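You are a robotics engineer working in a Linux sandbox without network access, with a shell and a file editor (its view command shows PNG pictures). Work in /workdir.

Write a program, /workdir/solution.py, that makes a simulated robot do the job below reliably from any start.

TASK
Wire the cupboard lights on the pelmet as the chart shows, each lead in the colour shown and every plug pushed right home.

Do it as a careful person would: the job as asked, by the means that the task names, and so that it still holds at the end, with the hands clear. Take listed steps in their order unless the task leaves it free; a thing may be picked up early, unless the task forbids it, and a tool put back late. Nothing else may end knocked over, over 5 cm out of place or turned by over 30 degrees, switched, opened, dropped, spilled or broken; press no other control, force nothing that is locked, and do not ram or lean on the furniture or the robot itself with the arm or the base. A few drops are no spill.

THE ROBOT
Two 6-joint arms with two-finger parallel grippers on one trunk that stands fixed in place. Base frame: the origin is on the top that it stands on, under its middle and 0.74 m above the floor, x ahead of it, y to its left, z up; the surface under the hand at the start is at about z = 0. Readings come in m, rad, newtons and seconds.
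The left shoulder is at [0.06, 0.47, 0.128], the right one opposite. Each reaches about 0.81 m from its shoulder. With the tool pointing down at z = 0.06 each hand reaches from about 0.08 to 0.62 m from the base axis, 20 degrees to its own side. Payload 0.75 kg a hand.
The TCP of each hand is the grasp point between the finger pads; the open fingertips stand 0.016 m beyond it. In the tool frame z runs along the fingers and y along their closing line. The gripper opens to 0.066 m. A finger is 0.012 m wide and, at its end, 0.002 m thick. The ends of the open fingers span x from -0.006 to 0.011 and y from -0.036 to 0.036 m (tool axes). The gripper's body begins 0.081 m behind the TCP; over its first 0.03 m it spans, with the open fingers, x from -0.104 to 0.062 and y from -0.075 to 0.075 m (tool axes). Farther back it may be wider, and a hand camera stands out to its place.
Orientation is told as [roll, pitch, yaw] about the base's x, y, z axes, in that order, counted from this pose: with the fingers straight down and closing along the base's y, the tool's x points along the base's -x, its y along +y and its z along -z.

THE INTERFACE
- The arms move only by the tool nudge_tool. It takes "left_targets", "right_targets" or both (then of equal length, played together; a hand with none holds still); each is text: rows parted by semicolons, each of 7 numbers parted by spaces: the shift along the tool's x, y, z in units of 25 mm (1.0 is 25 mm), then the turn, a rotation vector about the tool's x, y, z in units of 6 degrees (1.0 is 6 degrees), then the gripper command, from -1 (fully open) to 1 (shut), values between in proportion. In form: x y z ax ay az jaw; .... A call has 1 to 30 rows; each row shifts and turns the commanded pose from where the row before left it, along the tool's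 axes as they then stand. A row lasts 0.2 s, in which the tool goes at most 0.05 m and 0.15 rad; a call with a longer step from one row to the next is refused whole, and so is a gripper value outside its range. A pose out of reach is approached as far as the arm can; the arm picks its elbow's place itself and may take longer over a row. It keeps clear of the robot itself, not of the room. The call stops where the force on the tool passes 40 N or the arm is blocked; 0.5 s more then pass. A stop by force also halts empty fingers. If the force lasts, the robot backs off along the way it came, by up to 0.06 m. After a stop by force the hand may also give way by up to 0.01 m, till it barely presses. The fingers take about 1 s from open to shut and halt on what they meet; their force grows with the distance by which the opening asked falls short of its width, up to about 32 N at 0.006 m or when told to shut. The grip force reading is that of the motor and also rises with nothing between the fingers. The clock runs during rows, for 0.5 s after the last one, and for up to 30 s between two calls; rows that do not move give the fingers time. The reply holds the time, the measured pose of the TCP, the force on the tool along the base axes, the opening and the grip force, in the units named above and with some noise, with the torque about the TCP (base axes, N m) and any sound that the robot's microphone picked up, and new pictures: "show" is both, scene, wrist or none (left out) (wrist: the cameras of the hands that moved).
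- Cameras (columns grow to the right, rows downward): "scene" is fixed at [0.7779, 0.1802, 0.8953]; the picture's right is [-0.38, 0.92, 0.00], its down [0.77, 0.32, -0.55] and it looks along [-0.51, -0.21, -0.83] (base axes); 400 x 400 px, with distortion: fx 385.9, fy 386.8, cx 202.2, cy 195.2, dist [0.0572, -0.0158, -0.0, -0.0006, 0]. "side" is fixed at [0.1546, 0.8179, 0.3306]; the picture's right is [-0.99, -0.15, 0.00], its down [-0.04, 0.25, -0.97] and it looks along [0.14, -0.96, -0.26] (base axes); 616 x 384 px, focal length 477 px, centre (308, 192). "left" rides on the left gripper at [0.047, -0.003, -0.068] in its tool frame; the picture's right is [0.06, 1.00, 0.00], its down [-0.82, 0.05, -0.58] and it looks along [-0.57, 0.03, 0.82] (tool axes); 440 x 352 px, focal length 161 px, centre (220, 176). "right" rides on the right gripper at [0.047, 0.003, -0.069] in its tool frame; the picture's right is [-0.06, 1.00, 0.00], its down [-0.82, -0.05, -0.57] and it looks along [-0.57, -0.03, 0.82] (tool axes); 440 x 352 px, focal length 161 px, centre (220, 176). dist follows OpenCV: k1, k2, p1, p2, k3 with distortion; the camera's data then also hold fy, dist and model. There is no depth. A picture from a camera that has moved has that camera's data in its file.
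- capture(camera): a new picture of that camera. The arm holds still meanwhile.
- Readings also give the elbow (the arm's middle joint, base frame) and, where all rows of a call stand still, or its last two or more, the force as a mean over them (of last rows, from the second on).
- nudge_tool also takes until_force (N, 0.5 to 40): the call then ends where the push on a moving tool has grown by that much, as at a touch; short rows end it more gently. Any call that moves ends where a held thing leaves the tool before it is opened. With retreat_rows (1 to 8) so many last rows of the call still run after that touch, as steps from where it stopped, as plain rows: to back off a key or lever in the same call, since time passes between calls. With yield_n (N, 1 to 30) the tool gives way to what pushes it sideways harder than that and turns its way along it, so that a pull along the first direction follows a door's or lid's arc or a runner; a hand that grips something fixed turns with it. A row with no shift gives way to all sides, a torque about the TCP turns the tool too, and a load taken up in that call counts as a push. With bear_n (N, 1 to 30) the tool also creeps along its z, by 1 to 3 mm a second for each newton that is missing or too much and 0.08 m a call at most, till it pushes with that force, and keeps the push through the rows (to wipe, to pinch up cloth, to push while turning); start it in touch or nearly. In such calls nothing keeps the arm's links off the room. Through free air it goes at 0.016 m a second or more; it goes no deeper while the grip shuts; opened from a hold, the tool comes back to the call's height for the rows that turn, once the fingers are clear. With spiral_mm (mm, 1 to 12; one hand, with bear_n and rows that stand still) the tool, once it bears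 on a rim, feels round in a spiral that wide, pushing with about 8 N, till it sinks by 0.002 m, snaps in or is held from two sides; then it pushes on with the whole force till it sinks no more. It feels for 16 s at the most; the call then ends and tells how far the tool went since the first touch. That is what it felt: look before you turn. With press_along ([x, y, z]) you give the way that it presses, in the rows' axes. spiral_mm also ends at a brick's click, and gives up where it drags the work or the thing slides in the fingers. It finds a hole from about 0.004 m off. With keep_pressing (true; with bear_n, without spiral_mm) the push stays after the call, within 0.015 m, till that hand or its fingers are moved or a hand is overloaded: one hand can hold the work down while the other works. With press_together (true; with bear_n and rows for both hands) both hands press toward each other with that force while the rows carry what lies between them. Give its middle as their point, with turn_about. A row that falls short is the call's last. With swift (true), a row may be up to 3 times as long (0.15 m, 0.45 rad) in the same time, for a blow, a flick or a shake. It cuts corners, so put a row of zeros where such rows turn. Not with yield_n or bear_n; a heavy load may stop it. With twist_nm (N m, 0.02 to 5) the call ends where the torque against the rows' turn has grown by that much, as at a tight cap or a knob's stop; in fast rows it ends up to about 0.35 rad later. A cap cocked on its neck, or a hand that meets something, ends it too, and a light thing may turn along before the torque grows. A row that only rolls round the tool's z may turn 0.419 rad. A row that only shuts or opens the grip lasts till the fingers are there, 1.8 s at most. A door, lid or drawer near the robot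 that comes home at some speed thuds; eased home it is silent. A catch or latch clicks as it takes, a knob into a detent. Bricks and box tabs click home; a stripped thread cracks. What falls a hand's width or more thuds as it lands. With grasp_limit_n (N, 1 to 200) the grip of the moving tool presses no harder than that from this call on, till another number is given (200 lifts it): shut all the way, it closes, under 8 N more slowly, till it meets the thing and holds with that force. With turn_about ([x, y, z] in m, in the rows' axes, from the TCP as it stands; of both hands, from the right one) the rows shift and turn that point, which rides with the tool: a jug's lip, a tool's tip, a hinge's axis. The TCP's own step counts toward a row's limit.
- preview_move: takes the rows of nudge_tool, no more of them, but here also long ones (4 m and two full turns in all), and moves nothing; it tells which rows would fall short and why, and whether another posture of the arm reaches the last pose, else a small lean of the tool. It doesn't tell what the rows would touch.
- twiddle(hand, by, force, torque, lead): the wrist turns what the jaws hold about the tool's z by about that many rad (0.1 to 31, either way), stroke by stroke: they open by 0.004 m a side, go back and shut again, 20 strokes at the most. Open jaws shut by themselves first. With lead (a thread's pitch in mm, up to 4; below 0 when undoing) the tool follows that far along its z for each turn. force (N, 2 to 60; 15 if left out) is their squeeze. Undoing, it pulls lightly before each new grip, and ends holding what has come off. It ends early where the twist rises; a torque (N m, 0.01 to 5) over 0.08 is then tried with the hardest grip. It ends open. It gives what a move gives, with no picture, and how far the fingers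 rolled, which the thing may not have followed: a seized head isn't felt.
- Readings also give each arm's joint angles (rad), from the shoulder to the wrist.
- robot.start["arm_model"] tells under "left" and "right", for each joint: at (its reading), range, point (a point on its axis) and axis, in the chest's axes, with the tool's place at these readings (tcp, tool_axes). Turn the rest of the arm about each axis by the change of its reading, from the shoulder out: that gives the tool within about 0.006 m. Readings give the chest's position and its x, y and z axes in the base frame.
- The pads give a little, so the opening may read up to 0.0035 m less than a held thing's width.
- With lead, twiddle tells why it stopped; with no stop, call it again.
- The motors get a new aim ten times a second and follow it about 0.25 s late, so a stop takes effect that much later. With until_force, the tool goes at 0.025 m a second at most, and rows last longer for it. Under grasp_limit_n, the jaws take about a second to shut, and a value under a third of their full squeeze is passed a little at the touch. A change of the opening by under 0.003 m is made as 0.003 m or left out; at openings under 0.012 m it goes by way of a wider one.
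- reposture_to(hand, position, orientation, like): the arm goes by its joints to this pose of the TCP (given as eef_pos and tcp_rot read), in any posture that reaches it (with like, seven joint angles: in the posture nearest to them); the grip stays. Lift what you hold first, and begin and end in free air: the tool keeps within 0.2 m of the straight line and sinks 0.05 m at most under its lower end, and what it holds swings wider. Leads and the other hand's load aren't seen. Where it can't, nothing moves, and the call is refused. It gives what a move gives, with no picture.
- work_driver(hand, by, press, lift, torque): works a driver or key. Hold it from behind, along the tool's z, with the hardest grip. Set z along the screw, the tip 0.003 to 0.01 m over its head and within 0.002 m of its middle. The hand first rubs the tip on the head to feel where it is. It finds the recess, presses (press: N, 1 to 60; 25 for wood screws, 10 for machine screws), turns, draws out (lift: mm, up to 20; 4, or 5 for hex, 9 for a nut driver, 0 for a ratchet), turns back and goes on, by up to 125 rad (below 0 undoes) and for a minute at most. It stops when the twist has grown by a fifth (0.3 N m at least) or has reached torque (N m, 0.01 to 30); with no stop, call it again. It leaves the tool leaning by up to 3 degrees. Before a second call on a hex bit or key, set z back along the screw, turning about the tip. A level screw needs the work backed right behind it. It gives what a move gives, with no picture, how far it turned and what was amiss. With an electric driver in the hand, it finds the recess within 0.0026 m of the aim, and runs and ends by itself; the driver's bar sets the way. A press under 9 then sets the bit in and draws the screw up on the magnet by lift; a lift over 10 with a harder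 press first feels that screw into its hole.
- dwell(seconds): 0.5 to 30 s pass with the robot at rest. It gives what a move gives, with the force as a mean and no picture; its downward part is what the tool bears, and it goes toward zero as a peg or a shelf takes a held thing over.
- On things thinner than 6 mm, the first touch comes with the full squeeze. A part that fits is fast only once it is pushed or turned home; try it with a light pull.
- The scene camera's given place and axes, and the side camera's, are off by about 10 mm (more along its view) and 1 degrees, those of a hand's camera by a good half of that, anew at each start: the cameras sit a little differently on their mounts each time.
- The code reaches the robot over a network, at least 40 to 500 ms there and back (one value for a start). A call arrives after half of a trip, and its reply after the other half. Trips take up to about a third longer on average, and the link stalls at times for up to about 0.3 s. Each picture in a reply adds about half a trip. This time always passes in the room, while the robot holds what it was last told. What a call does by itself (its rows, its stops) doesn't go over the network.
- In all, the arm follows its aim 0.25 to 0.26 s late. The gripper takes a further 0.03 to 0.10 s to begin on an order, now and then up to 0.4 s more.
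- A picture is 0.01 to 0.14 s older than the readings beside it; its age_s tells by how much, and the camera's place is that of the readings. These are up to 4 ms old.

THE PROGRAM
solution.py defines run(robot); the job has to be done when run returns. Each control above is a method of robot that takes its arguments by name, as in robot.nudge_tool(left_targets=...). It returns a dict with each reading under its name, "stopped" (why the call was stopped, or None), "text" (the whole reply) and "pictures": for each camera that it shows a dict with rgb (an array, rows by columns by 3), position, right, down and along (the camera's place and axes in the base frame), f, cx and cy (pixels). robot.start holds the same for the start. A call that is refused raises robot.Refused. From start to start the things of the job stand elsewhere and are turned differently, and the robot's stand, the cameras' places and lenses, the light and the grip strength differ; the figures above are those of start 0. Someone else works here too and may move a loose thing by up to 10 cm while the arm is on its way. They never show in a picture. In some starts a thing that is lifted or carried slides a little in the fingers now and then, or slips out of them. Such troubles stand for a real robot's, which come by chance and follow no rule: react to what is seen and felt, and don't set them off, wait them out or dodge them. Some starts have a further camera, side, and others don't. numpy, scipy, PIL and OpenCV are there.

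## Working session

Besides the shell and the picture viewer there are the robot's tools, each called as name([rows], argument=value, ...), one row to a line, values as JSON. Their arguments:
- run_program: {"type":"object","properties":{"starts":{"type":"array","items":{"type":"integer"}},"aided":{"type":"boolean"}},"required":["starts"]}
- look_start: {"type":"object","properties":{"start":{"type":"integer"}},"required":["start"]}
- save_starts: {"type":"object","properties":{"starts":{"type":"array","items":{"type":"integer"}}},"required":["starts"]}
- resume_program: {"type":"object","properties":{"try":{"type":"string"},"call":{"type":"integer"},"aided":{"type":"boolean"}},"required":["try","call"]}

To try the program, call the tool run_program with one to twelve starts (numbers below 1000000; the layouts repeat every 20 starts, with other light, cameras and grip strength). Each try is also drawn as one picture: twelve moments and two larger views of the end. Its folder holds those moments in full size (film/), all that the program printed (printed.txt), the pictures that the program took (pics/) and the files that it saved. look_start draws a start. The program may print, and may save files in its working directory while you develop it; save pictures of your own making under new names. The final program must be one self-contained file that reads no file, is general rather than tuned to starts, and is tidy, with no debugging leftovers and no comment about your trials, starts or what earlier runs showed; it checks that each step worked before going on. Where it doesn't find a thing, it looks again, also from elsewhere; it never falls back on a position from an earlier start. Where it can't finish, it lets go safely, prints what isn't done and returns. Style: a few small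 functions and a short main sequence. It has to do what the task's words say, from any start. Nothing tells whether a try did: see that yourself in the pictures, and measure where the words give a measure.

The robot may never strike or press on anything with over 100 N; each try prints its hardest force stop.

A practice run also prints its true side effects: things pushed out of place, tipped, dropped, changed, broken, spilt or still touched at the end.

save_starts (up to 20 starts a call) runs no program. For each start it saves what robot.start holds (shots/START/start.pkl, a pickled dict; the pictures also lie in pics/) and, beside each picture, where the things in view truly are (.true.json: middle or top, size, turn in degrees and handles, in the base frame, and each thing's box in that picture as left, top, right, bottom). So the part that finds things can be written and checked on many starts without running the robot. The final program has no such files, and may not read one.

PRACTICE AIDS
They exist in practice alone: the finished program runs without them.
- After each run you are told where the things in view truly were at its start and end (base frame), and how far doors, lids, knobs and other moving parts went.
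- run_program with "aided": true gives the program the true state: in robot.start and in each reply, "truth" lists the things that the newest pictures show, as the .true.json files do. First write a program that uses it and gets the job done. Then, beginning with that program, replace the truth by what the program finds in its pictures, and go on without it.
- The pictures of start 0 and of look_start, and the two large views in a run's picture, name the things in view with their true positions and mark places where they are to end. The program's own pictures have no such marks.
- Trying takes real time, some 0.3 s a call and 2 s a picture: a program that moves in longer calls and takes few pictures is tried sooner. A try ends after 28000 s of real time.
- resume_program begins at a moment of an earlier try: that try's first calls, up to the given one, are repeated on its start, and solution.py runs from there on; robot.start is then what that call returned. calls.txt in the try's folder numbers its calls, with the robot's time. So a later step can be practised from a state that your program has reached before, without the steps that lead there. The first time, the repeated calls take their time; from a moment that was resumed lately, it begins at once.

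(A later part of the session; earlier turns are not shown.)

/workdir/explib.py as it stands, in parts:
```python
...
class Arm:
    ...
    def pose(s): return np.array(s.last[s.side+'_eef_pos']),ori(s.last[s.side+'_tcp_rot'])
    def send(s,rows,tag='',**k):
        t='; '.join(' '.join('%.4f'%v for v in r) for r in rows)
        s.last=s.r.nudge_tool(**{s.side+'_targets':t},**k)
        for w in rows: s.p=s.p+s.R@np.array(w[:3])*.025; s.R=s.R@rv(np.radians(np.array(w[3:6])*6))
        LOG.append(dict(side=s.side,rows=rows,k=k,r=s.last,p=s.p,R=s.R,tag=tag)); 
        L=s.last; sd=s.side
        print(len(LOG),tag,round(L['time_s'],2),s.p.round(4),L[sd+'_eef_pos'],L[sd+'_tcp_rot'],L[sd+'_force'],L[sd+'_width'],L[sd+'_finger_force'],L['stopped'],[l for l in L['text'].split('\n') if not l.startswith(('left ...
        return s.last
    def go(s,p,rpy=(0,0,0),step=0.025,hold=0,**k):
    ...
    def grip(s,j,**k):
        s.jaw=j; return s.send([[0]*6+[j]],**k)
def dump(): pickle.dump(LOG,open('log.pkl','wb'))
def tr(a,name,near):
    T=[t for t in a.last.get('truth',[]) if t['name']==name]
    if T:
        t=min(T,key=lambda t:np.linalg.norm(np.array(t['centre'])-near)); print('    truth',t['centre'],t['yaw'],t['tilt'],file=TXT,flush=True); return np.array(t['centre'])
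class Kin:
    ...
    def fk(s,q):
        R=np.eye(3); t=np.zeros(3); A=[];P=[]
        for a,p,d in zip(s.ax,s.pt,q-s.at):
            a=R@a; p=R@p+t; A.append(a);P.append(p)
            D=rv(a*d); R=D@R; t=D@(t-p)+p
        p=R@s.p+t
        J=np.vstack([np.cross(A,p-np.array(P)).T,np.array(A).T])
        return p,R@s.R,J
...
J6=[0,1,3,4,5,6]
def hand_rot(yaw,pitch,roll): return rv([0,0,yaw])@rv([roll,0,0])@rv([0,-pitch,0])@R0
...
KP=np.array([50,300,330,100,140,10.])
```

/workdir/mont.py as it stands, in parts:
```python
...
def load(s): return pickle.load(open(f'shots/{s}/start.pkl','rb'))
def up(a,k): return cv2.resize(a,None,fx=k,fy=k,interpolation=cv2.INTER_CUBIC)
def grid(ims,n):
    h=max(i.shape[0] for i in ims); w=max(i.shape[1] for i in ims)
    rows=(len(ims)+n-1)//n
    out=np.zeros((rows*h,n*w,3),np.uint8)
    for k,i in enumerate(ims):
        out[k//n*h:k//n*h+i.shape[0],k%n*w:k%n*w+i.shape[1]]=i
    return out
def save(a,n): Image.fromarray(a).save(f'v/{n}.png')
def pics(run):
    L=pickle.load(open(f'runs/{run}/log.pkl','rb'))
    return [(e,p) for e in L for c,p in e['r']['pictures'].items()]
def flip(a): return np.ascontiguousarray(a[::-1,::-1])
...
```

View /workdir/v/a.png

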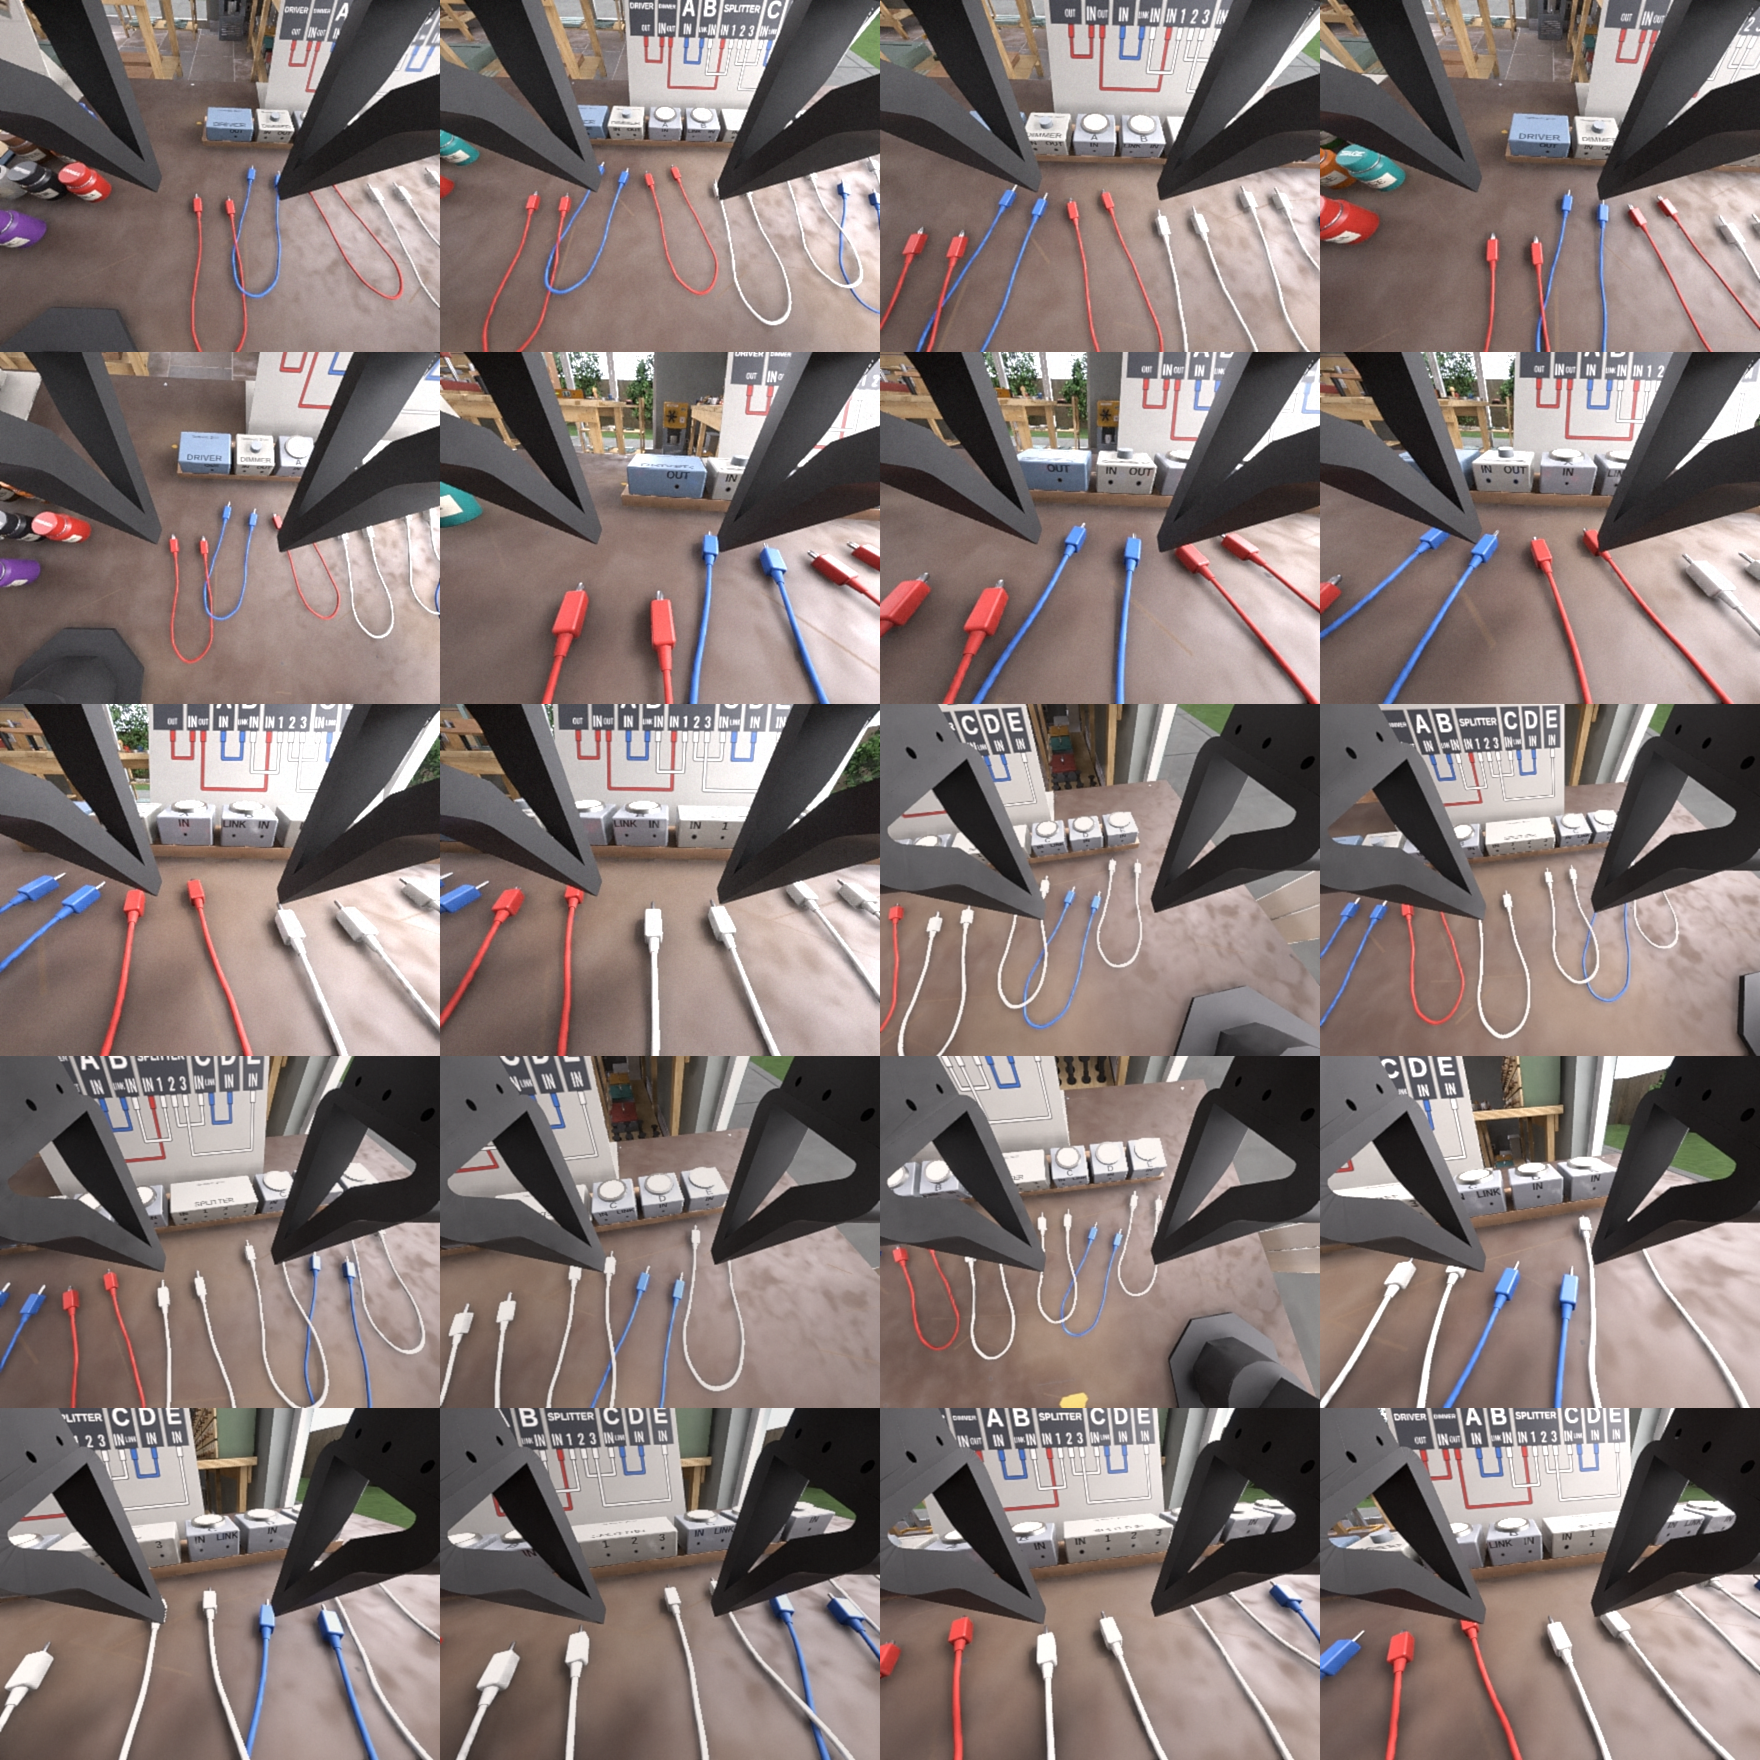

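```bash
cd /workdir && cat runs/004_start0/log.txt runs/005_start0/log.txt runs/006_start0/log.txt | cut -c1-230; tail -25 runs/006_start0/solution.py; cat runs/006_start0/calls.txt | tail -30 | cut -c1-150; python -c "
import pickle
L=pickle.load(open('runs/006_start0/log.pkl','rb'))
for e in L: print([l for l in e['r']['text'].split('\n') if 'heard' in l])
print(L[-1]['r']['text'])"
```

```text
1  3.4 [0.311 0.334 0.05 ] [0.3101, 0.33, 0.0501] [-0.007, 0.009, 0.17] [6.1, -3.4, -1.4] 0.0361 0.3 None []
2  4.7 [0.311 0.334 0.03 ] [0.3127, 0.3298, 0.0358] [-0.019, -0.007, 0.171] [0.9, -0.6, 3.3] 0.0361 0.0 None []
3  7.6 [0.311 0.334 0.   ] [0.3137, 0.3296, 0.0163] [-0.019, -0.009, 0.18] [-1.8, 1.3, 1.5] 0.0361 0.1 stopped in row 8 (left hand): the force on the tool changed by as much as was asked; the commanded pose now lies on the row's l
4  9.5 [0.3137 0.3296 0.0163] [0.3138, 0.3295, 0.0164] [-0.018, -0.009, 0.181] [-1.5, 1.9, 0.6] 0.0117 32.5 None []
5  11.1 [0.311 0.334 0.06 ] [0.3069, 0.3365, 0.0547] [0.011, 0.014, 0.169] [-0.9, 0.2, -3.9] 0.0117 32.4 None []
6  13.3 [0.4  0.26 0.05] [0.3971, 0.2583, 0.0499] [0.002, 0.005, -0.001] [-6.0, 3.6, -0.1] 0.0117 32.2 None []
7  15.1 [0.42  0.26  0.035] [0.4156, 0.2602, 0.0331] [0.003, 0.012, -0.005] [-6.4, 3.8, 1.4] 0.0117 32.2 None []
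8  16.8 [0.42  0.26  0.035] [0.42, 0.26, 0.029] [0.009, -0.226, -0.002] [6.7, -4.3, -2.6] 0.0117 31.9 None []
9  20.0 [0.41 0.02 0.04] [0.4096, 0.021, 0.0404] [0.012, -0.251, -0.012] [-6.7, 9.7, 0.1] 0.0117 32.5 None []
10  22.2 [0.41 0.02 0.04] [0.4105, 0.0216, 0.0255] [-0.319, 0.014, -0.007] [8.4, -9.9, -2.3] 0.0117 32.1 None []
1  16.5 [0.41  0.264 0.043] [0.4108, 0.2633, 0.0353] [0.007, 0.014, 0.012] [7.3, -4.1, -2.3] 0.0117 32.1 None []
2  18.8 [0.43  0.264 0.043] [0.4264, 0.2626, 0.0433] [0.002, 0.006, 0.012] [-7.3, 3.2, -1.3] 0.0117 31.7 None []
    truth [0.425, 0.263, 0.034] -91.0 89
3  20.4 [0.435 0.264 0.043] [0.4318, 0.2624, 0.0428] [0.002, 0.004, 0.012] [-8.2, 3.6, -0.7] 0.0117 31.9 None []
    truth [0.43, 0.263, 0.034] -91.0 89
4  21.9 [0.44  0.264 0.043] [0.4372, 0.2617, 0.043] [0.002, 0.004, 0.012] [-7.2, 4.4, -0.7] 0.0117 31.6 None []
    truth [0.436, 0.262, 0.034] -91.0 89
5  23.5 [0.445 0.264 0.043] [0.4414, 0.2621, 0.0427] [0.002, 0.004, 0.012] [-8.7, 4.2, -0.2] 0.0117 31.9 None []
    truth [0.44, 0.263, 0.033] -91.0 89
6  25.1 [0.45  0.264 0.043] [0.4443, 0.2621, 0.0424] [0.005, 0.009, 0.008] [-9.6, 3.7, 0.3] 0.0117 31.8 None []
    truth [0.443, 0.263, 0.033] -91.0 89
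7  26.7 [0.455 0.264 0.043] [0.4445, 0.2621, 0.0426] [0.012, 0.023, 0.009] [-18.1, 7.8, 4.6] 0.0117 32.1 None []
    truth [0.443, 0.263, 0.033] -91.0 88
8  28.2 [0.46  0.264 0.043] [0.4451, 0.2618, 0.0415] [0.019, 0.037, 0.012] [-25.5, 11.1, 8.3] 0.012 31.7 None []
    truth [0.443, 0.262, 0.033] -90.0 90
9  29.8 [0.465 0.264 0.043] [0.4462, 0.2616, 0.0386] [0.026, 0.051, 0.014] [-28.6, 12.3, 6.3] 0.012 32.0 None []
    truth [0.443, 0.262, 0.03] -90.0 97
10  31.4 [0.47  0.264 0.043] [0.4475, 0.2615, 0.0357] [0.033, 0.064, 0.019] [-34.4, 14.1, 5.4] 0.012 32.4 None []
    truth [0.443, 0.262, 0.028] -90.0 103
11  33.0 [0.475 0.264 0.043] [0.4476, 0.2612, 0.0357] [0.037, 0.073, 0.031] [2.8, -1.2, 2.2] 0.012 32.0 stopped in row 2 (left hand): the force on the tool passed its limit at 40 N (the readings are from after the stop); the comma
    truth [0.443, 0.262, 0.028] -89.0 103
1 (0, 0) 16.7 [0.42   0.2665 0.0445] [0.4165, 0.2657, 0.0346] [0.011, 0.021, 0.009] [2.5, -1.7, -4.2] 0.0117 32.1 None []
2  18.9 [0.445  0.2665 0.0445] [0.4413, 0.2647, 0.0439] [0.002, 0.004, 0.012] [-7.6, 3.1, -1.3] 0.0117 31.7 None []
    truth [0.44, 0.265, 0.034] -91.0 89
3  21.0 [0.453  0.2665 0.0445] [0.4463, 0.2639, 0.0435] [0.003, 0.01, 0.007] [-12.0, 4.3, 0.8] 0.0117 31.8 None []
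    truth [0.445, 0.265, 0.034] -91.0 89
4 (0.001, 0) 23.0 [0.42   0.2675 0.0445] [0.4206, 0.2682, 0.0385] [0.009, 0.015, 0.016] [7.6, -3.8, -0.6] 0.0117 32.4 None []
5  25.1 [0.445  0.2675 0.0445] [0.4421, 0.2664, 0.0446] [0.001, 0.004, 0.016] [-7.5, 3.6, -0.6] 0.0117 32.0 None []
    truth [0.441, 0.267, 0.035] -91.0 89
6  27.3 [0.453  0.2675 0.0445] [0.4454, 0.2641, 0.0436] [0.004, 0.01, 0.005] [-10.9, 4.5, -1.1] 0.0117 31.9 None []
    truth [0.444, 0.265, 0.034] -92.0 89
7 (-0.001, 0) 29.3 [0.42   0.2655 0.0445] [0.42, 0.2666, 0.0373] [0.009, 0.016, 0.016] [8.3, -4.9, -1.5] 0.0117 31.8 None []
8  31.4 [0.445  0.2655 0.0445] [0.4442, 0.2656, 0.0437] [0.002, 0.003, 0.016] [-7.2, 3.8, -0.8] 0.0117 31.7 None []
    truth [0.443, 0.266, 0.034] -91.0 89
9  33.6 [0.453  0.2655 0.0445] [0.4473, 0.2642, 0.044] [0.007, 0.014, 0.011] [-12.8, 6.1, 2.5] 0.012 32.0 None []
    truth [0.446, 0.265, 0.034] -92.0 89
10 (0, 0.001) 35.6 [0.42   0.2665 0.0455] [0.4214, 0.2679, 0.0395] [0.009, 0.017, 0.016] [8.7, -4.5, -1.4] 0.012 32.4 None []
11  37.7 [0.445  0.2665 0.0455] [0.4431, 0.2658, 0.0442] [0.002, 0.004, 0.016] [-6.8, 4.1, -1.5] 0.012 32.1 None []
    truth [0.442, 0.266, 0.035] -91.0 89
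12  39.9 [0.453  0.2665 0.0455] [0.447, 0.264, 0.0439] [0.005, 0.012, 0.012] [-12.7, 5.2, 2.0] 0.012 31.8 None []
    truth [0.445, 0.265, 0.034] -92.0 89
13 (0, -0.001) 41.9 [0.42   0.2665 0.0435] [0.4221, 0.2667, 0.0365] [0.009, 0.016, 0.016] [8.2, -4.6, -2.3] 0.012 32.0 None []
14  44.0 [0.445  0.2665 0.0435] [0.443, 0.2659, 0.0423] [0.002, 0.003, 0.016] [-7.9, 3.8, -0.2] 0.012 31.7 None []
    truth [0.441, 0.267, 0.033] -91.0 89
15  46.2 [0.453  0.2665 0.0435] [0.447, 0.2639, 0.043] [0.003, 0.01, 0.009] [-12.0, 4.9, 3.2] 0.012 32.5 None []
    truth [0.445, 0.265, 0.034] -92.0 91
16 (0.002, 0) 48.2 [0.42   0.2685 0.0445] [0.4216, 0.2695, 0.0386] [0.009, 0.016, 0.016] [8.3, -4.5, -1.8] 0.012 32.5 None []
17  50.3 [0.445  0.2685 0.0445] [0.444, 0.2687, 0.0429] [0.003, 0.005, 0.014] [-9.7, 4.1, 0.3] 0.0117 32.0 None []
    truth [0.442, 0.269, 0.034] -91.0 91
18  52.5 [0.453  0.2685 0.0445] [0.4438, 0.2671, 0.041] [0.01, 0.024, 0.012] [-16.4, 6.4, 0.0] 0.0117 32.3 None []
    truth [0.442, 0.268, 0.032] -91.0 90
19 (0, 0.002) 54.5 [0.42   0.2665 0.0465] [0.4212, 0.2679, 0.0392] [0.009, 0.016, 0.016] [7.9, -4.6, -1.6] 0.0117 31.7 None []
20  56.6 [0.445  0.2665 0.0465] [0.4431, 0.2676, 0.0455] [0.002, 0.004, 0.016] [-7.7, 3.4, -1.1] 0.0117 32.1 None []
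    truth [0.442, 0.268, 0.036] -91.0 91
21  58.8 [0.453  0.2665 0.0465] [0.4466, 0.2642, 0.0432] [0.005, 0.014, 0.008] [-12.6, 4.4, -0.4] 0.012 32.3 None []
    truth [0.445, 0.265, 0.034] -92.0 91
22  60.8 [0.42   0.2665 0.0445] [0.4218, 0.2665, 0.0376] [0.009, 0.016, 0.016] [8.6, -4.5, -1.3] 0.012 32.0 None []
23  62.9 [0.445  0.2665 0.0445] [0.444, 0.2667, 0.0427] [0.002, 0.004, 0.016] [-7.8, 3.7, 0.2] 0.0117 32.6 None []
24  64.9 [0.453  0.2665 0.0445] [0.447, 0.2643, 0.0431] [0.006, 0.014, 0.009] [-13.5, 5.2, 2.7] 0.012 32.3 None []
    truth [0.446, 0.265, 0.034] -92.0 91
25  66.4 [0.457  0.2665 0.0445] [0.4486, 0.264, 0.0431] [0.009, 0.021, 0.009] [-16.7, 6.7, 4.4] 0.012 32.3 None []
    truth [0.447, 0.265, 0.034] -92.0 90
26  68.2 [0.461  0.2665 0.0445] [0.4516, 0.2639, 0.0431] [0.01, 0.024, 0.01] [-18.5, 8.0, 5.4] 0.0117 31.7 None []
    truth [0.45, 0.265, 0.034] -91.0 90
27  69.8 [0.465  0.2665 0.0445] [0.4519, 0.2637, 0.0432] [0.014, 0.033, 0.023] [-26.5, 9.4, 8.9] 0.012 31.6 None []
    truth [0.45, 0.264, 0.034] -91.0 90
28  71.5 [0.469  0.2665 0.0445] [0.4521, 0.2635, 0.0433] [0.017, 0.043, 0.037] [-31.8, 11.7, 11.9] 0.012 32.1 None []
    truth [0.45, 0.264, 0.034] -90.0 89
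29  73.2 [0.473  0.2665 0.0445] [0.4522, 0.2635, 0.0434] [0.021, 0.052, 0.038] [3.2, -1.9, 5.6] 0.0117 32.4 stopped in row 3 (left hand): the force on the tool passed its limit at 40 N (the readings are from after the stop); the c
    truth [0.45, 0.264, 0.034] -90.0 89
            rows.append([*(Ri.T@(p-p0)/n/0.025),*(np.degrees(v/n)/6),s.jaw])
        rows+=[[0]*6+[s.jaw]]*hold
        return s.send(rows,**k)
    def grip(s,j,**k):
        s.jaw=j; return s.send([[0]*6+[j]],**k)
def dump(): pickle.dump(LOG,open('log.pkl','wb'))
def tr(a,name,near):
    T=[t for t in a.last.get('truth',[]) if t['name']==name]
    if T:
        t=min(T,key=lambda t:np.linalg.norm(np.array(t['centre'])-near)); print('    truth',t['centre'],t['yaw'],t['tilt'],file=TXT,flush=True); return np.array(t['centre'])
def run(robot):
    a=Arm(robot,'left'); a.jaw=1
    a.p=np.array([0.42,0.26,0.035]);a.R=ori([0,0,0])
    for dy,dz in ((0,0),(0.001,0),(-0.001,0),(0,0.001),(0,-0.001),(0.002,0),(0,0.002)):
        y,z=0.2665+dy,0.0445+dz
        a.go([0.42,y,z],(0,0,0.02),step=0.01,tag=str((dy,dz)))
        a.go([0.445,y,z],(0,0,0.02),step=0.005,show='wrist'); tr(a,'red plug',a.p)
        a.go([0.453,y,z],(0,0,0.02),step=0.002,show='wrist'); tr(a,'red plug',a.p)
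    y,z=0.2665,0.0445
    a.go([0.42,y,z],(0,0,0.02),step=0.01)
    a.go([0.445,y,z],(0,0,0.02),step=0.005)
    for x in np.arange(0.453,0.48,0.004):
        a.go([x,y,z],(0,0,0.02),step=0.002,show='wrist'); tr(a,'red plug',a.p)
        if a.last['stopped']: break
    dump()
7 15.1 s nudge_tool
8 16.7 s nudge_tool
9 18.9 s nudge_tool
10 21.0 s nudge_tool
11 23.0 s nudge_tool
12 25.1 s nudge_tool
13 27.3 s nudge_tool
14 29.3 s nudge_tool
15 31.4 s nudge_tool
16 33.6 s nudge_tool
17 35.6 s nudge_tool
18 37.7 s nudge_tool
19 39.9 s nudge_tool
20 41.9 s nudge_tool
21 44.0 s nudge_tool
22 46.2 s nudge_tool
23 48.2 s nudge_tool
24 50.3 s nudge_tool
25 52.5 s nudge_tool
26 54.5 s nudge_tool
27 56.6 s nudge_tool
28 58.8 s nudge_tool
29 60.8 s nudge_tool
30 62.9 s nudge_tool
31 64.9 s nudge_tool
32 66.4 s nudge_tool
33 68.2 s nudge_tool
34 69.8 s nudge_tool
35 71.5 s nudge_tool
36 73.2 s nudge_tool
[]
[]
[]
[]
[]
[]
[]
[]
[]
[]
[]
[]
[]
[]
[]
[]
[]
[]
[]
[]
[]
[]
[]
[]
[]
[]
[]
[]
[]
time_s: 73.2
left_eef_pos: [0.4522, 0.2635, 0.0434]
left_tcp_rot: [0.021, 0.052, 0.038]
left_force: [3.2, -1.9, 5.6]
left_wrist_torque: [0.03, 0.17, 0.02]
left_width: 0.0117
left_finger_force: 32.4
left_joint angles: [0.482, 0.449, 0.0, 1.569, 0.009, 1.18, 0.515]
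left_elbow: [0.2231, 0.385, 0.3729]
right_eef_pos: [0.3191, -0.1507, 0.2371]
right_tcp_rot: [-0.009, 0.009, 0.005]
right_force: [0.0, 0.2, -0.1]
right_wrist_torque: [0.01, -0.03, -0.01]
right_width: 0.066
right_finger_force: 0.1
right_joint angles: [0.888, 0.188, 0.0, 1.299, 0.002, 1.667, 0.881]
right_elbow: [0.1319, -0.381, 0.412]
left joints allow a turn about the tool's z of: [3.491, -2.443]
chest position: [-0.0, -0.0002, 0.1281]
chest axes: [[1.0, -0.0001, 0.0001], [0.0001, 1.0, 0.0001], [-0.0001, -0.0001, 1.0]]
stops so far: 1, the hardest at 40 N
stopped in row 3 (left hand): the force on the tool passed its limit at 40 N (the readings are from after the stop); the commanded pose is now the measured one
```

```bash
cd /workdir && tail -22 runs/008_start0/solution.py; cat explib.py > solution.py; cat >> solution.py <<'E'
def run(robot):
    a=Arm(robot,'left'); K=Kin(pickle.load(open('/workdir/shots/0/start.pkl','rb')),'left')
    a.jaw=1
    c=np.array([0.45,0.265,0.034])
    a.go(*a.pose(),hold=1)
    q=np.array(a.last['left_joint angles'])[J6]; p0,R0_,J=K.fk(q)
    pm,Rm=a.pose()
    for F in (10,15,20,25,30):
        dq=(J.T@np.r_[F,0,0,0,0,0])/KP
        p,R,_=K.fk(q+dq)
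        a.go(pm+p-p0,R@R0_.T@Rm,step=0.006,tag='F=%d'%F,show='wrist'); tr(a,'red plug',c)
        if a.last['stopped']: break
    a.go(pm,Rm,hold=1)
    a.grip(0.2,show='wrist'); tr(a,'red plug',c)
    a.go(a.p-a.R[:,2]*0.04,a.R,show='wrist'); tr(a,'red plug',c)
    a.jaw=-1
    a.go([0.47,0.265,0.075],hand_rot(0,-0.5,0),show='wrist',hold=1); tr(a,'red plug',c)
    a.go([0.48,0.265,0.075],hand_rot(0,-0.7,0),show='wrist',hold=1); tr(a,'red plug',c)
    dump()
E
```

```text
def run(robot):
    a=Arm(robot,'left'); K=Kin(pickle.load(open('/workdir/shots/0/start.pkl','rb')),'left')
    a.jaw=1
    G=np.array([0.0025,0,0.009]); P=np.radians(20)
    R=hand_rot(0,P,np.radians(-20))
    c=np.array([0.441-0.03+0.024,-0.003,0.034]); a.p=c-R@G; a.R=R
    for i in range(4):
        c=c+[0.003,-0.0004,0]
        a.go(c-R@G,R,show='wrist',hold=1,step=0.0015); tr(a,'white plug',c)
    q=np.array(a.last['left_joint angles'])[J6]
    qc=K.ik(a.p,a.R,q); J=K.fk(q)[2]
    tip=R@G+[0.02,0,0]
    F0=0
    for F in (2,4,7,10,14,18,22):
        poses=[]
        for t in np.linspace(F0,F,4)[1:]:
            f=np.array([t,0,0]); W=np.r_[f,np.cross(tip,f)]
            poses.append(K.fk(qc+J.T@W/KP)[:2])
        F0=F
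        path(a,poses,show='wrist',tag=f'F={F}'); tr(a,'white plug',c)
        if a.last['stopped']: break
    dump()
```

resume_program(try="006_start0", call=36, aided=true)

```text
start 0: the program ran to its end; ended at 92 s after 11 calls; force stops 1, the hardest at 40 N; side effects: none; picture: runs/010_start0/film.png
truly, at the start (base frame, m): red lead middle [0.195, 0.293, 0.003]; red plug middle [0.311, 0.334, 0.007], turned -80.0 degrees; red plug middle [0.309, 0.275, 0.007], turned -82.0 degrees; blue lead middle [0.262, 0.228, 0.003]; blue plug middle [0.384, 0.231, 0.007], turned -101.0 degrees; blue plug middle [0.371, 0.177, 0.007], turned -101.0 degrees; red lead middle [0.264, 0.062, 0.003]; red plug middle [0.365, 0.125, 0.007], turned -71.0 degrees; red plug middle [0.383, 0.072, 0.007], turned -71.0 degrees; white lead middle [0.234, -0.048, 0.003]; white plug middle [0.349, -0.009, 0.007], turned -85.0 degrees; white plug middle [0.354, -0.065, 0.007], turned -85.0 degrees; white lead middle [0.277, -0.177, 0.004]; white plug middle [0.394, -0.156, 0.007], turned -92.0 degrees; white plug middle [0.394, -0.211, 0.007], turned -98.0 degrees; blue lead middle [0.243, -0.233, 0.003]
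truly, at the end (base frame, m): red lead middle [0.297, 0.285, 0.01]; red plug middle [0.45, 0.264, 0.034], turned -90.0 degrees; red plug middle [0.344, 0.252, 0.007], turned -80.0 degrees; blue lead middle [0.262, 0.229, 0.003]; blue plug middle [0.384, 0.231, 0.007], turned -101.0 degrees; blue plug middle [0.371, 0.177, 0.007], turned -101.0 degrees; red lead middle [0.264, 0.062, 0.003]; red plug middle [0.365, 0.125, 0.007], turned -71.0 degrees; red plug middle [0.383, 0.072, 0.007], turned -71.0 degrees; white lead middle [0.234, -0.048, 0.003]; white plug middle [0.349, -0.009, 0.007], turned -85.0 degrees; white plug middle [0.354, -0.065, 0.007], turned -85.0 degrees; white lead middle [0.277, -0.177, 0.004]; white plug middle [0.394, -0.156, 0.007], turned -92.0 degrees; white plug middle [0.394, -0.211, 0.007], turned -98.0 degrees; blue lead middle [0.243, -0.233, 0.003]
```

```bash
cd /workdir && cat runs/010_start0/log.txt | cut -c1-230; python -c "
from mont import *
P=pics('010_start0')
save(grid([up(flip(p['rgb'])[60:260,120:320],3) for e,p in P[-4:]],2),'a')
import json
for t in json.load(open('shots/0/pics/000_scene.true.json'))['things'][:5] if isinstance(json.load(open('shots/0/pics/000_scene.true.json')),dict) else json.load(open('shots/0/pics/000_scene.true.json'))[:5]: print(t)
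"
```

```text
1  74.8 [0.4521 0.2633 0.0435] [0.4521, 0.2633, 0.0436] [0.021, 0.051, 0.039] [3.3, -1.3, 2.7] 0.0117 32.1 None ['stops so far: 1, the hardest at 40 N']
2 F=10 76.6 [0.4661 0.2787 0.0469] [0.452, 0.2635, 0.0437] [0.019, 0.053, 0.039] [-12.8, 0.8, -1.3] 0.0117 32.1 None ['stops so far: 1, the hardest at 40 N']
    truth [0.45, 0.264, 0.034] -90.0 89
3 F=15 78.2 [0.4728 0.2867 0.0486] [0.452, 0.2635, 0.0437] [0.019, 0.053, 0.039] [-14.7, -2.8, 1.6] 0.0117 32.3 None ['stops so far: 1, the hardest at 40 N']
    truth [0.45, 0.264, 0.035] -90.0 89
4 F=20 79.7 [0.4794 0.2949 0.0504] [0.452, 0.2636, 0.0437] [0.017, 0.052, 0.04] [-15.5, -5.7, 4.0] 0.0117 32.0 None ['stops so far: 1, the hardest at 40 N']
    truth [0.45, 0.264, 0.035] -90.0 89
5 F=25 81.3 [0.4858 0.3033 0.0522] [0.4519, 0.2636, 0.0438] [0.016, 0.052, 0.04] [-27.6, -3.1, 0.4] 0.0117 31.9 None ['stops so far: 1, the hardest at 40 N']
    truth [0.45, 0.264, 0.035] -90.0 89
6 F=30 82.9 [0.4921 0.3118 0.054 ] [0.4519, 0.2637, 0.0438] [0.014, 0.054, 0.042] [-30.2, -5.2, 2.8] 0.0117 31.7 None ['stops so far: 1, the hardest at 40 N']
    truth [0.45, 0.264, 0.035] -89.0 88
7  84.9 [0.4521 0.2633 0.0436] [0.452, 0.2633, 0.0435] [0.016, 0.046, 0.04] [-0.5, 1.5, -1.0] 0.0117 31.9 None ['stops so far: 1, the hardest at 40 N']
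8  86.2 [0.4521 0.2633 0.0436] [0.4516, 0.2635, 0.0436] [0.017, 0.047, 0.04] [4.4, -3.1, 0.5] 0.0269 0.0 None ['stops so far: 1, the hardest at 40 N']
    truth [0.45, 0.264, 0.034] -90.0 89
9  87.8 [0.4542 0.2625 0.0835] [0.4501, 0.2643, 0.0736] [0.028, 0.065, 0.038] [0.2, -0.4, -4.5] 0.0269 0.1 None ['stops so far: 1, the hardest at 40 N']
    truth [0.45, 0.264, 0.034] -90.0 89
10  90.0 [0.47  0.265 0.075] [0.4687, 0.2647, 0.0768] [0.0, 0.49, 0.0] [-12.5, 5.4, -0.9] 0.0658 0.2 None ['stops so far: 1, the hardest at 40 N']
    truth [0.45, 0.264, 0.034] -90.0 89
11  91.8 [0.48  0.265 0.075] [0.4805, 0.2649, 0.0774] [0.0, 0.691, 0.0] [-15.6, 5.6, -1.3] 0.0658 0.0 None ['stops so far: 1, the hardest at 40 N']
    truth [0.45, 0.264, 0.034] -90.0 89
{'name': 'red lead', 'centre': [0.195, 0.293, 0.003], 'corners': [[0.117, 0.306, 0.002], [0.126, 0.267, 0.002], [0.289, 0.272, 0.007], [0.291, 0.331, 0.007]], 'top_z': 0.007, 'box': [319, 192, 354, 252]}
{'name': 'red plug', 'centre': [0.311, 0.334, 0.007], 'size': [0.013, 0.013, 0.046], 'yaw': -80.0, 'tilt': 90, 'foot_top_z': [0.0, 0.013], 'box': [340, 252, 347, 270]}
{'name': 'red plug', 'centre': [0.309, 0.275, 0.007], 'size': [0.013, 0.013, 0.046], 'yaw': -82.0, 'tilt': 89, 'foot_top_z': [0.0, 0.014], 'box': [316, 243, 323, 260]}
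{'name': 'blue lead', 'centre': [0.262, 0.228, 0.003], 'corners': [[0.185, 0.227, 0.005], [0.348, 0.181, 0.007], [0.362, 0.235, 0.007], [0.192, 0.263, 0.005]], 'top_z': 0.007, 'box': [278, 205, 327, 264]}
{'name': 'blue plug', 'centre': [0.384, 0.231, 0.007], 'size': [0.013, 0.013, 0.05], 'yaw': -101.0, 'tilt': 90, 'foot_top_z': [0.0, 0.013], 'box': [289, 263, 300, 281]}
```

View /workdir/v/a.png

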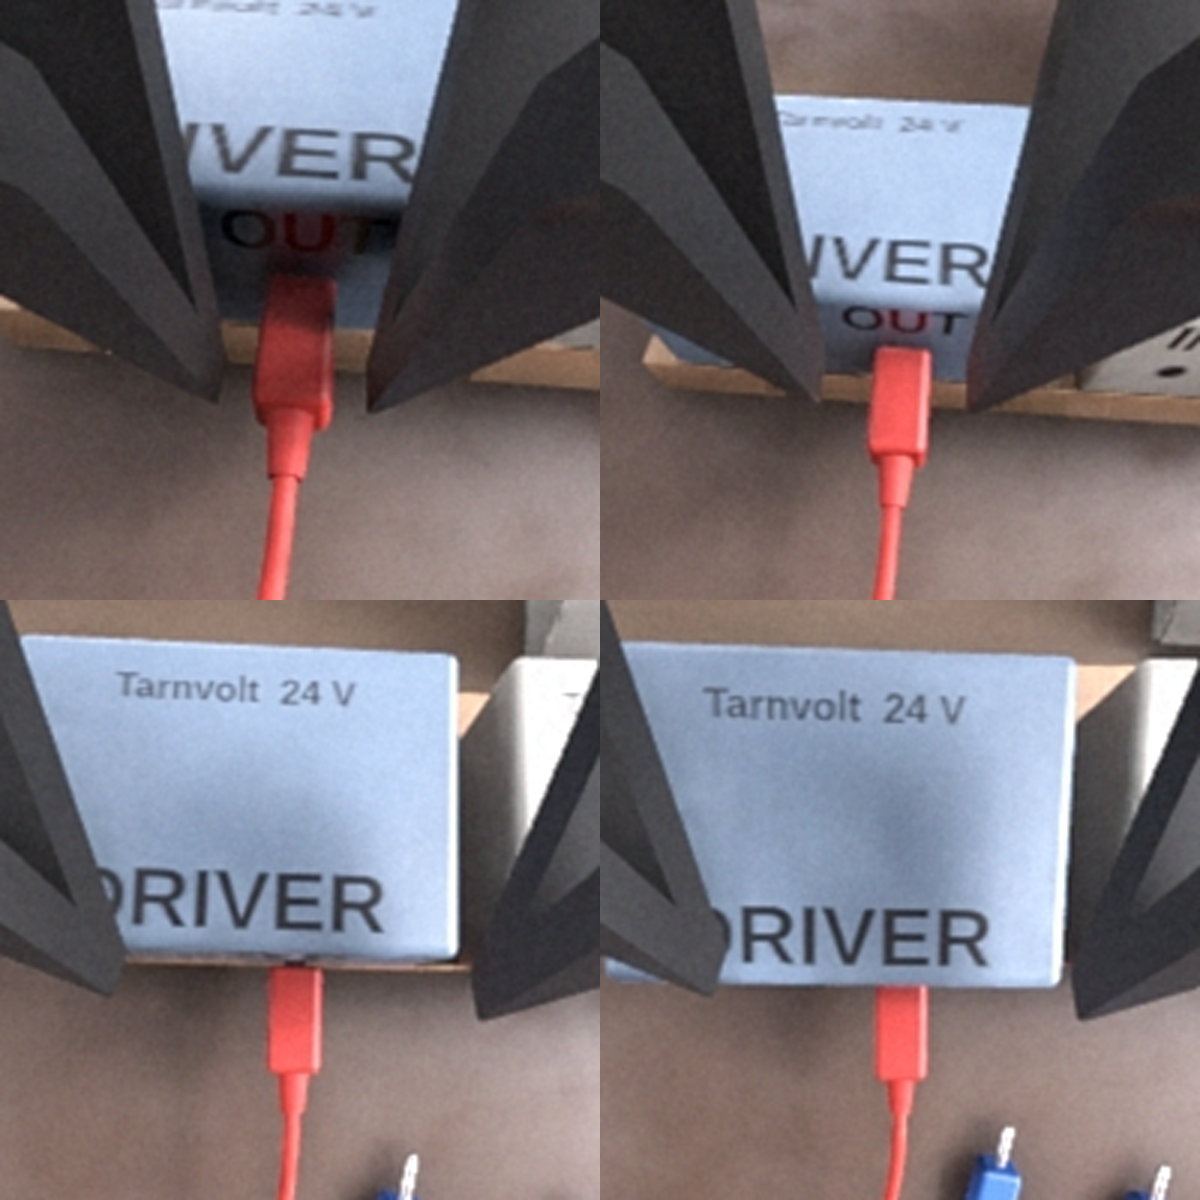

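```bash
cd /workdir && cat explib.py > solution.py; cat >> solution.py <<'E'
def run(robot):
    a=Arm(robot,'left')
    a.jaw=1
    c=np.array([0.45,0.265,0.034])
    a.go(*a.pose(),hold=1)
    for F in (15,22,30,30):
        d=a.R.T@np.array([1.,0,0])
        a.send([[0]*6+[1]]*15,bear_n=F,press_along=[float(v) for v in d],show='wrist',tag='F=%d'%F); tr(a,'red plug',c)
        print(a.last['text'],file=TXT)
    a.grip(0.2,show='wrist'); tr(a,'red plug',c)
    dump()
E
```

```text
(no output)
```

resume_program(try="006_start0", call=36, aided=true)

```text
start 0: the program ran to its end; ended at 86 s after 6 calls; force stops 5, the hardest at 41 N; side effects: none; picture: runs/011_start0/film.png
truly, at the start (base frame, m): red lead middle [0.195, 0.293, 0.003]; red plug middle [0.311, 0.334, 0.007], turned -80.0 degrees; red plug middle [0.309, 0.275, 0.007], turned -82.0 degrees; blue lead middle [0.262, 0.228, 0.003]; blue plug middle [0.384, 0.231, 0.007], turned -101.0 degrees; blue plug middle [0.371, 0.177, 0.007], turned -101.0 degrees; red lead middle [0.264, 0.062, 0.003]; red plug middle [0.365, 0.125, 0.007], turned -71.0 degrees; red plug middle [0.383, 0.072, 0.007], turned -71.0 degrees; white lead middle [0.234, -0.048, 0.003]; white plug middle [0.349, -0.009, 0.007], turned -85.0 degrees; white plug middle [0.354, -0.065, 0.007], turned -85.0 degrees; white lead middle [0.277, -0.177, 0.004]; white plug middle [0.394, -0.156, 0.007], turned -92.0 degrees; white plug middle [0.394, -0.211, 0.007], turned -98.0 degrees; blue lead middle [0.243, -0.233, 0.003]
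truly, at the end (base frame, m): red lead middle [0.296, 0.285, 0.008]; red plug middle [0.446, 0.264, 0.033], turned -89.0 degrees; red plug middle [0.344, 0.252, 0.007], turned -79.0 degrees; blue lead middle [0.262, 0.229, 0.003]; blue plug middle [0.384, 0.231, 0.007], turned -101.0 degrees; blue plug middle [0.371, 0.177, 0.007], turned -101.0 degrees; red lead middle [0.264, 0.062, 0.003]; red plug middle [0.365, 0.125, 0.007], turned -71.0 degrees; red plug middle [0.383, 0.072, 0.007], turned -71.0 degrees; white lead middle [0.234, -0.048, 0.003]; white plug middle [0.349, -0.009, 0.007], turned -85.0 degrees; white plug middle [0.354, -0.065, 0.007], turned -85.0 degrees; white lead middle [0.277, -0.177, 0.004]; white plug middle [0.394, -0.156, 0.007], turned -92.0 degrees; white plug middle [0.394, -0.211, 0.007], turned -98.0 degrees; blue lead middle [0.243, -0.233, 0.003]
```

```bash
cd /workdir && cat runs/011_start0/log.txt | grep -v '^right\|^chest\|^left_\|^left j'| cut -c1-500
```

```text
1  74.8 [0.4521 0.2633 0.0435] [0.4521, 0.2633, 0.0436] [0.021, 0.051, 0.039] [3.3, -1.3, 2.7] 0.0117 32.1 None ['stops so far: 1, the hardest at 40 N']
2 F=15 78.1 [0.4521 0.2633 0.0435] [0.4516, 0.2637, 0.0443] [0.04, 0.093, 0.033] [0.4, -1.0, 0.6] 0.0117 32.6 stopped in row 12 (left hand): the force on the tool passed its limit at 40 N (the readings are from after the stop); the commanded pose is now the measured one ['stops so far: 2, the hardest at 40 N', 'stopped in row 12 (left hand): the force on the tool passed its limit at 40 N (the readings are from after the stop); the commanded pose is now the measured one']
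    truth [0.449, 0.264, 0.035] -90.0 86
time_s: 78.1
stops so far: 2, the hardest at 40 N
stopped in row 12 (left hand): the force on the tool passed its limit at 40 N (the readings are from after the stop); the commanded pose is now the measured one
3 F=22 80.1 [0.4521 0.2633 0.0435] [0.4512, 0.2637, 0.045] [0.059, 0.14, 0.03] [2.3, -2.6, 5.1] 0.0117 32.2 stopped in row 5 (left hand): the force on the tool passed its limit at 40 N (the readings are from after the stop); the commanded pose is now the measured one ['stops so far: 3, the hardest at 40 N', 'stopped in row 5 (left hand): the force on the tool passed its limit at 40 N (the readings are from after the stop); the commanded pose is now the measured one']
    truth [0.448, 0.264, 0.036] -91.0 83
time_s: 80.1
stops so far: 3, the hardest at 40 N
stopped in row 5 (left hand): the force on the tool passed its limit at 40 N (the readings are from after the stop); the commanded pose is now the measured one
4 F=30 82.1 [0.4521 0.2633 0.0435] [0.4512, 0.264, 0.0459] [0.075, 0.185, 0.028] [4.1, -2.0, 5.2] 0.0117 32.2 stopped in row 5 (left hand): the force on the tool passed its limit at 41 N (the readings are from after the stop); the commanded pose is now the measured one ['stops so far: 4, the hardest at 41 N', 'stopped in row 5 (left hand): the force on the tool passed its limit at 41 N (the readings are from after the stop); the commanded pose is now the measured one']
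    truth [0.448, 0.265, 0.037] -92.0 80
time_s: 82.1
stops so far: 4, the hardest at 41 N
stopped in row 5 (left hand): the force on the tool passed its limit at 41 N (the readings are from after the stop); the commanded pose is now the measured one
5 F=30 84.1 [0.4521 0.2633 0.0435] [0.4506, 0.2642, 0.0462] [0.091, 0.229, 0.024] [2.6, -2.6, 4.6] 0.012 31.7 stopped in row 5 (left hand): the force on the tool passed its limit at 41 N (the readings are from after the stop); the commanded pose is now the measured one ['stops so far: 5, the hardest at 41 N', 'stopped in row 5 (left hand): the force on the tool passed its limit at 41 N (the readings are from after the stop); the commanded pose is now the measured one']
    truth [0.447, 0.265, 0.038] -92.0 78
time_s: 84.1
stops so far: 5, the hardest at 41 N
stopped in row 5 (left hand): the force on the tool passed its limit at 41 N (the readings are from after the stop); the commanded pose is now the measured one
6  85.7 [0.4521 0.2633 0.0435] [0.4506, 0.2637, 0.0462] [0.091, 0.227, 0.024] [2.4, -1.9, 2.0] 0.0269 0.2 None ['stops so far: 5, the hardest at 41 N']
    truth [0.446, 0.264, 0.033] -89.0 94
```

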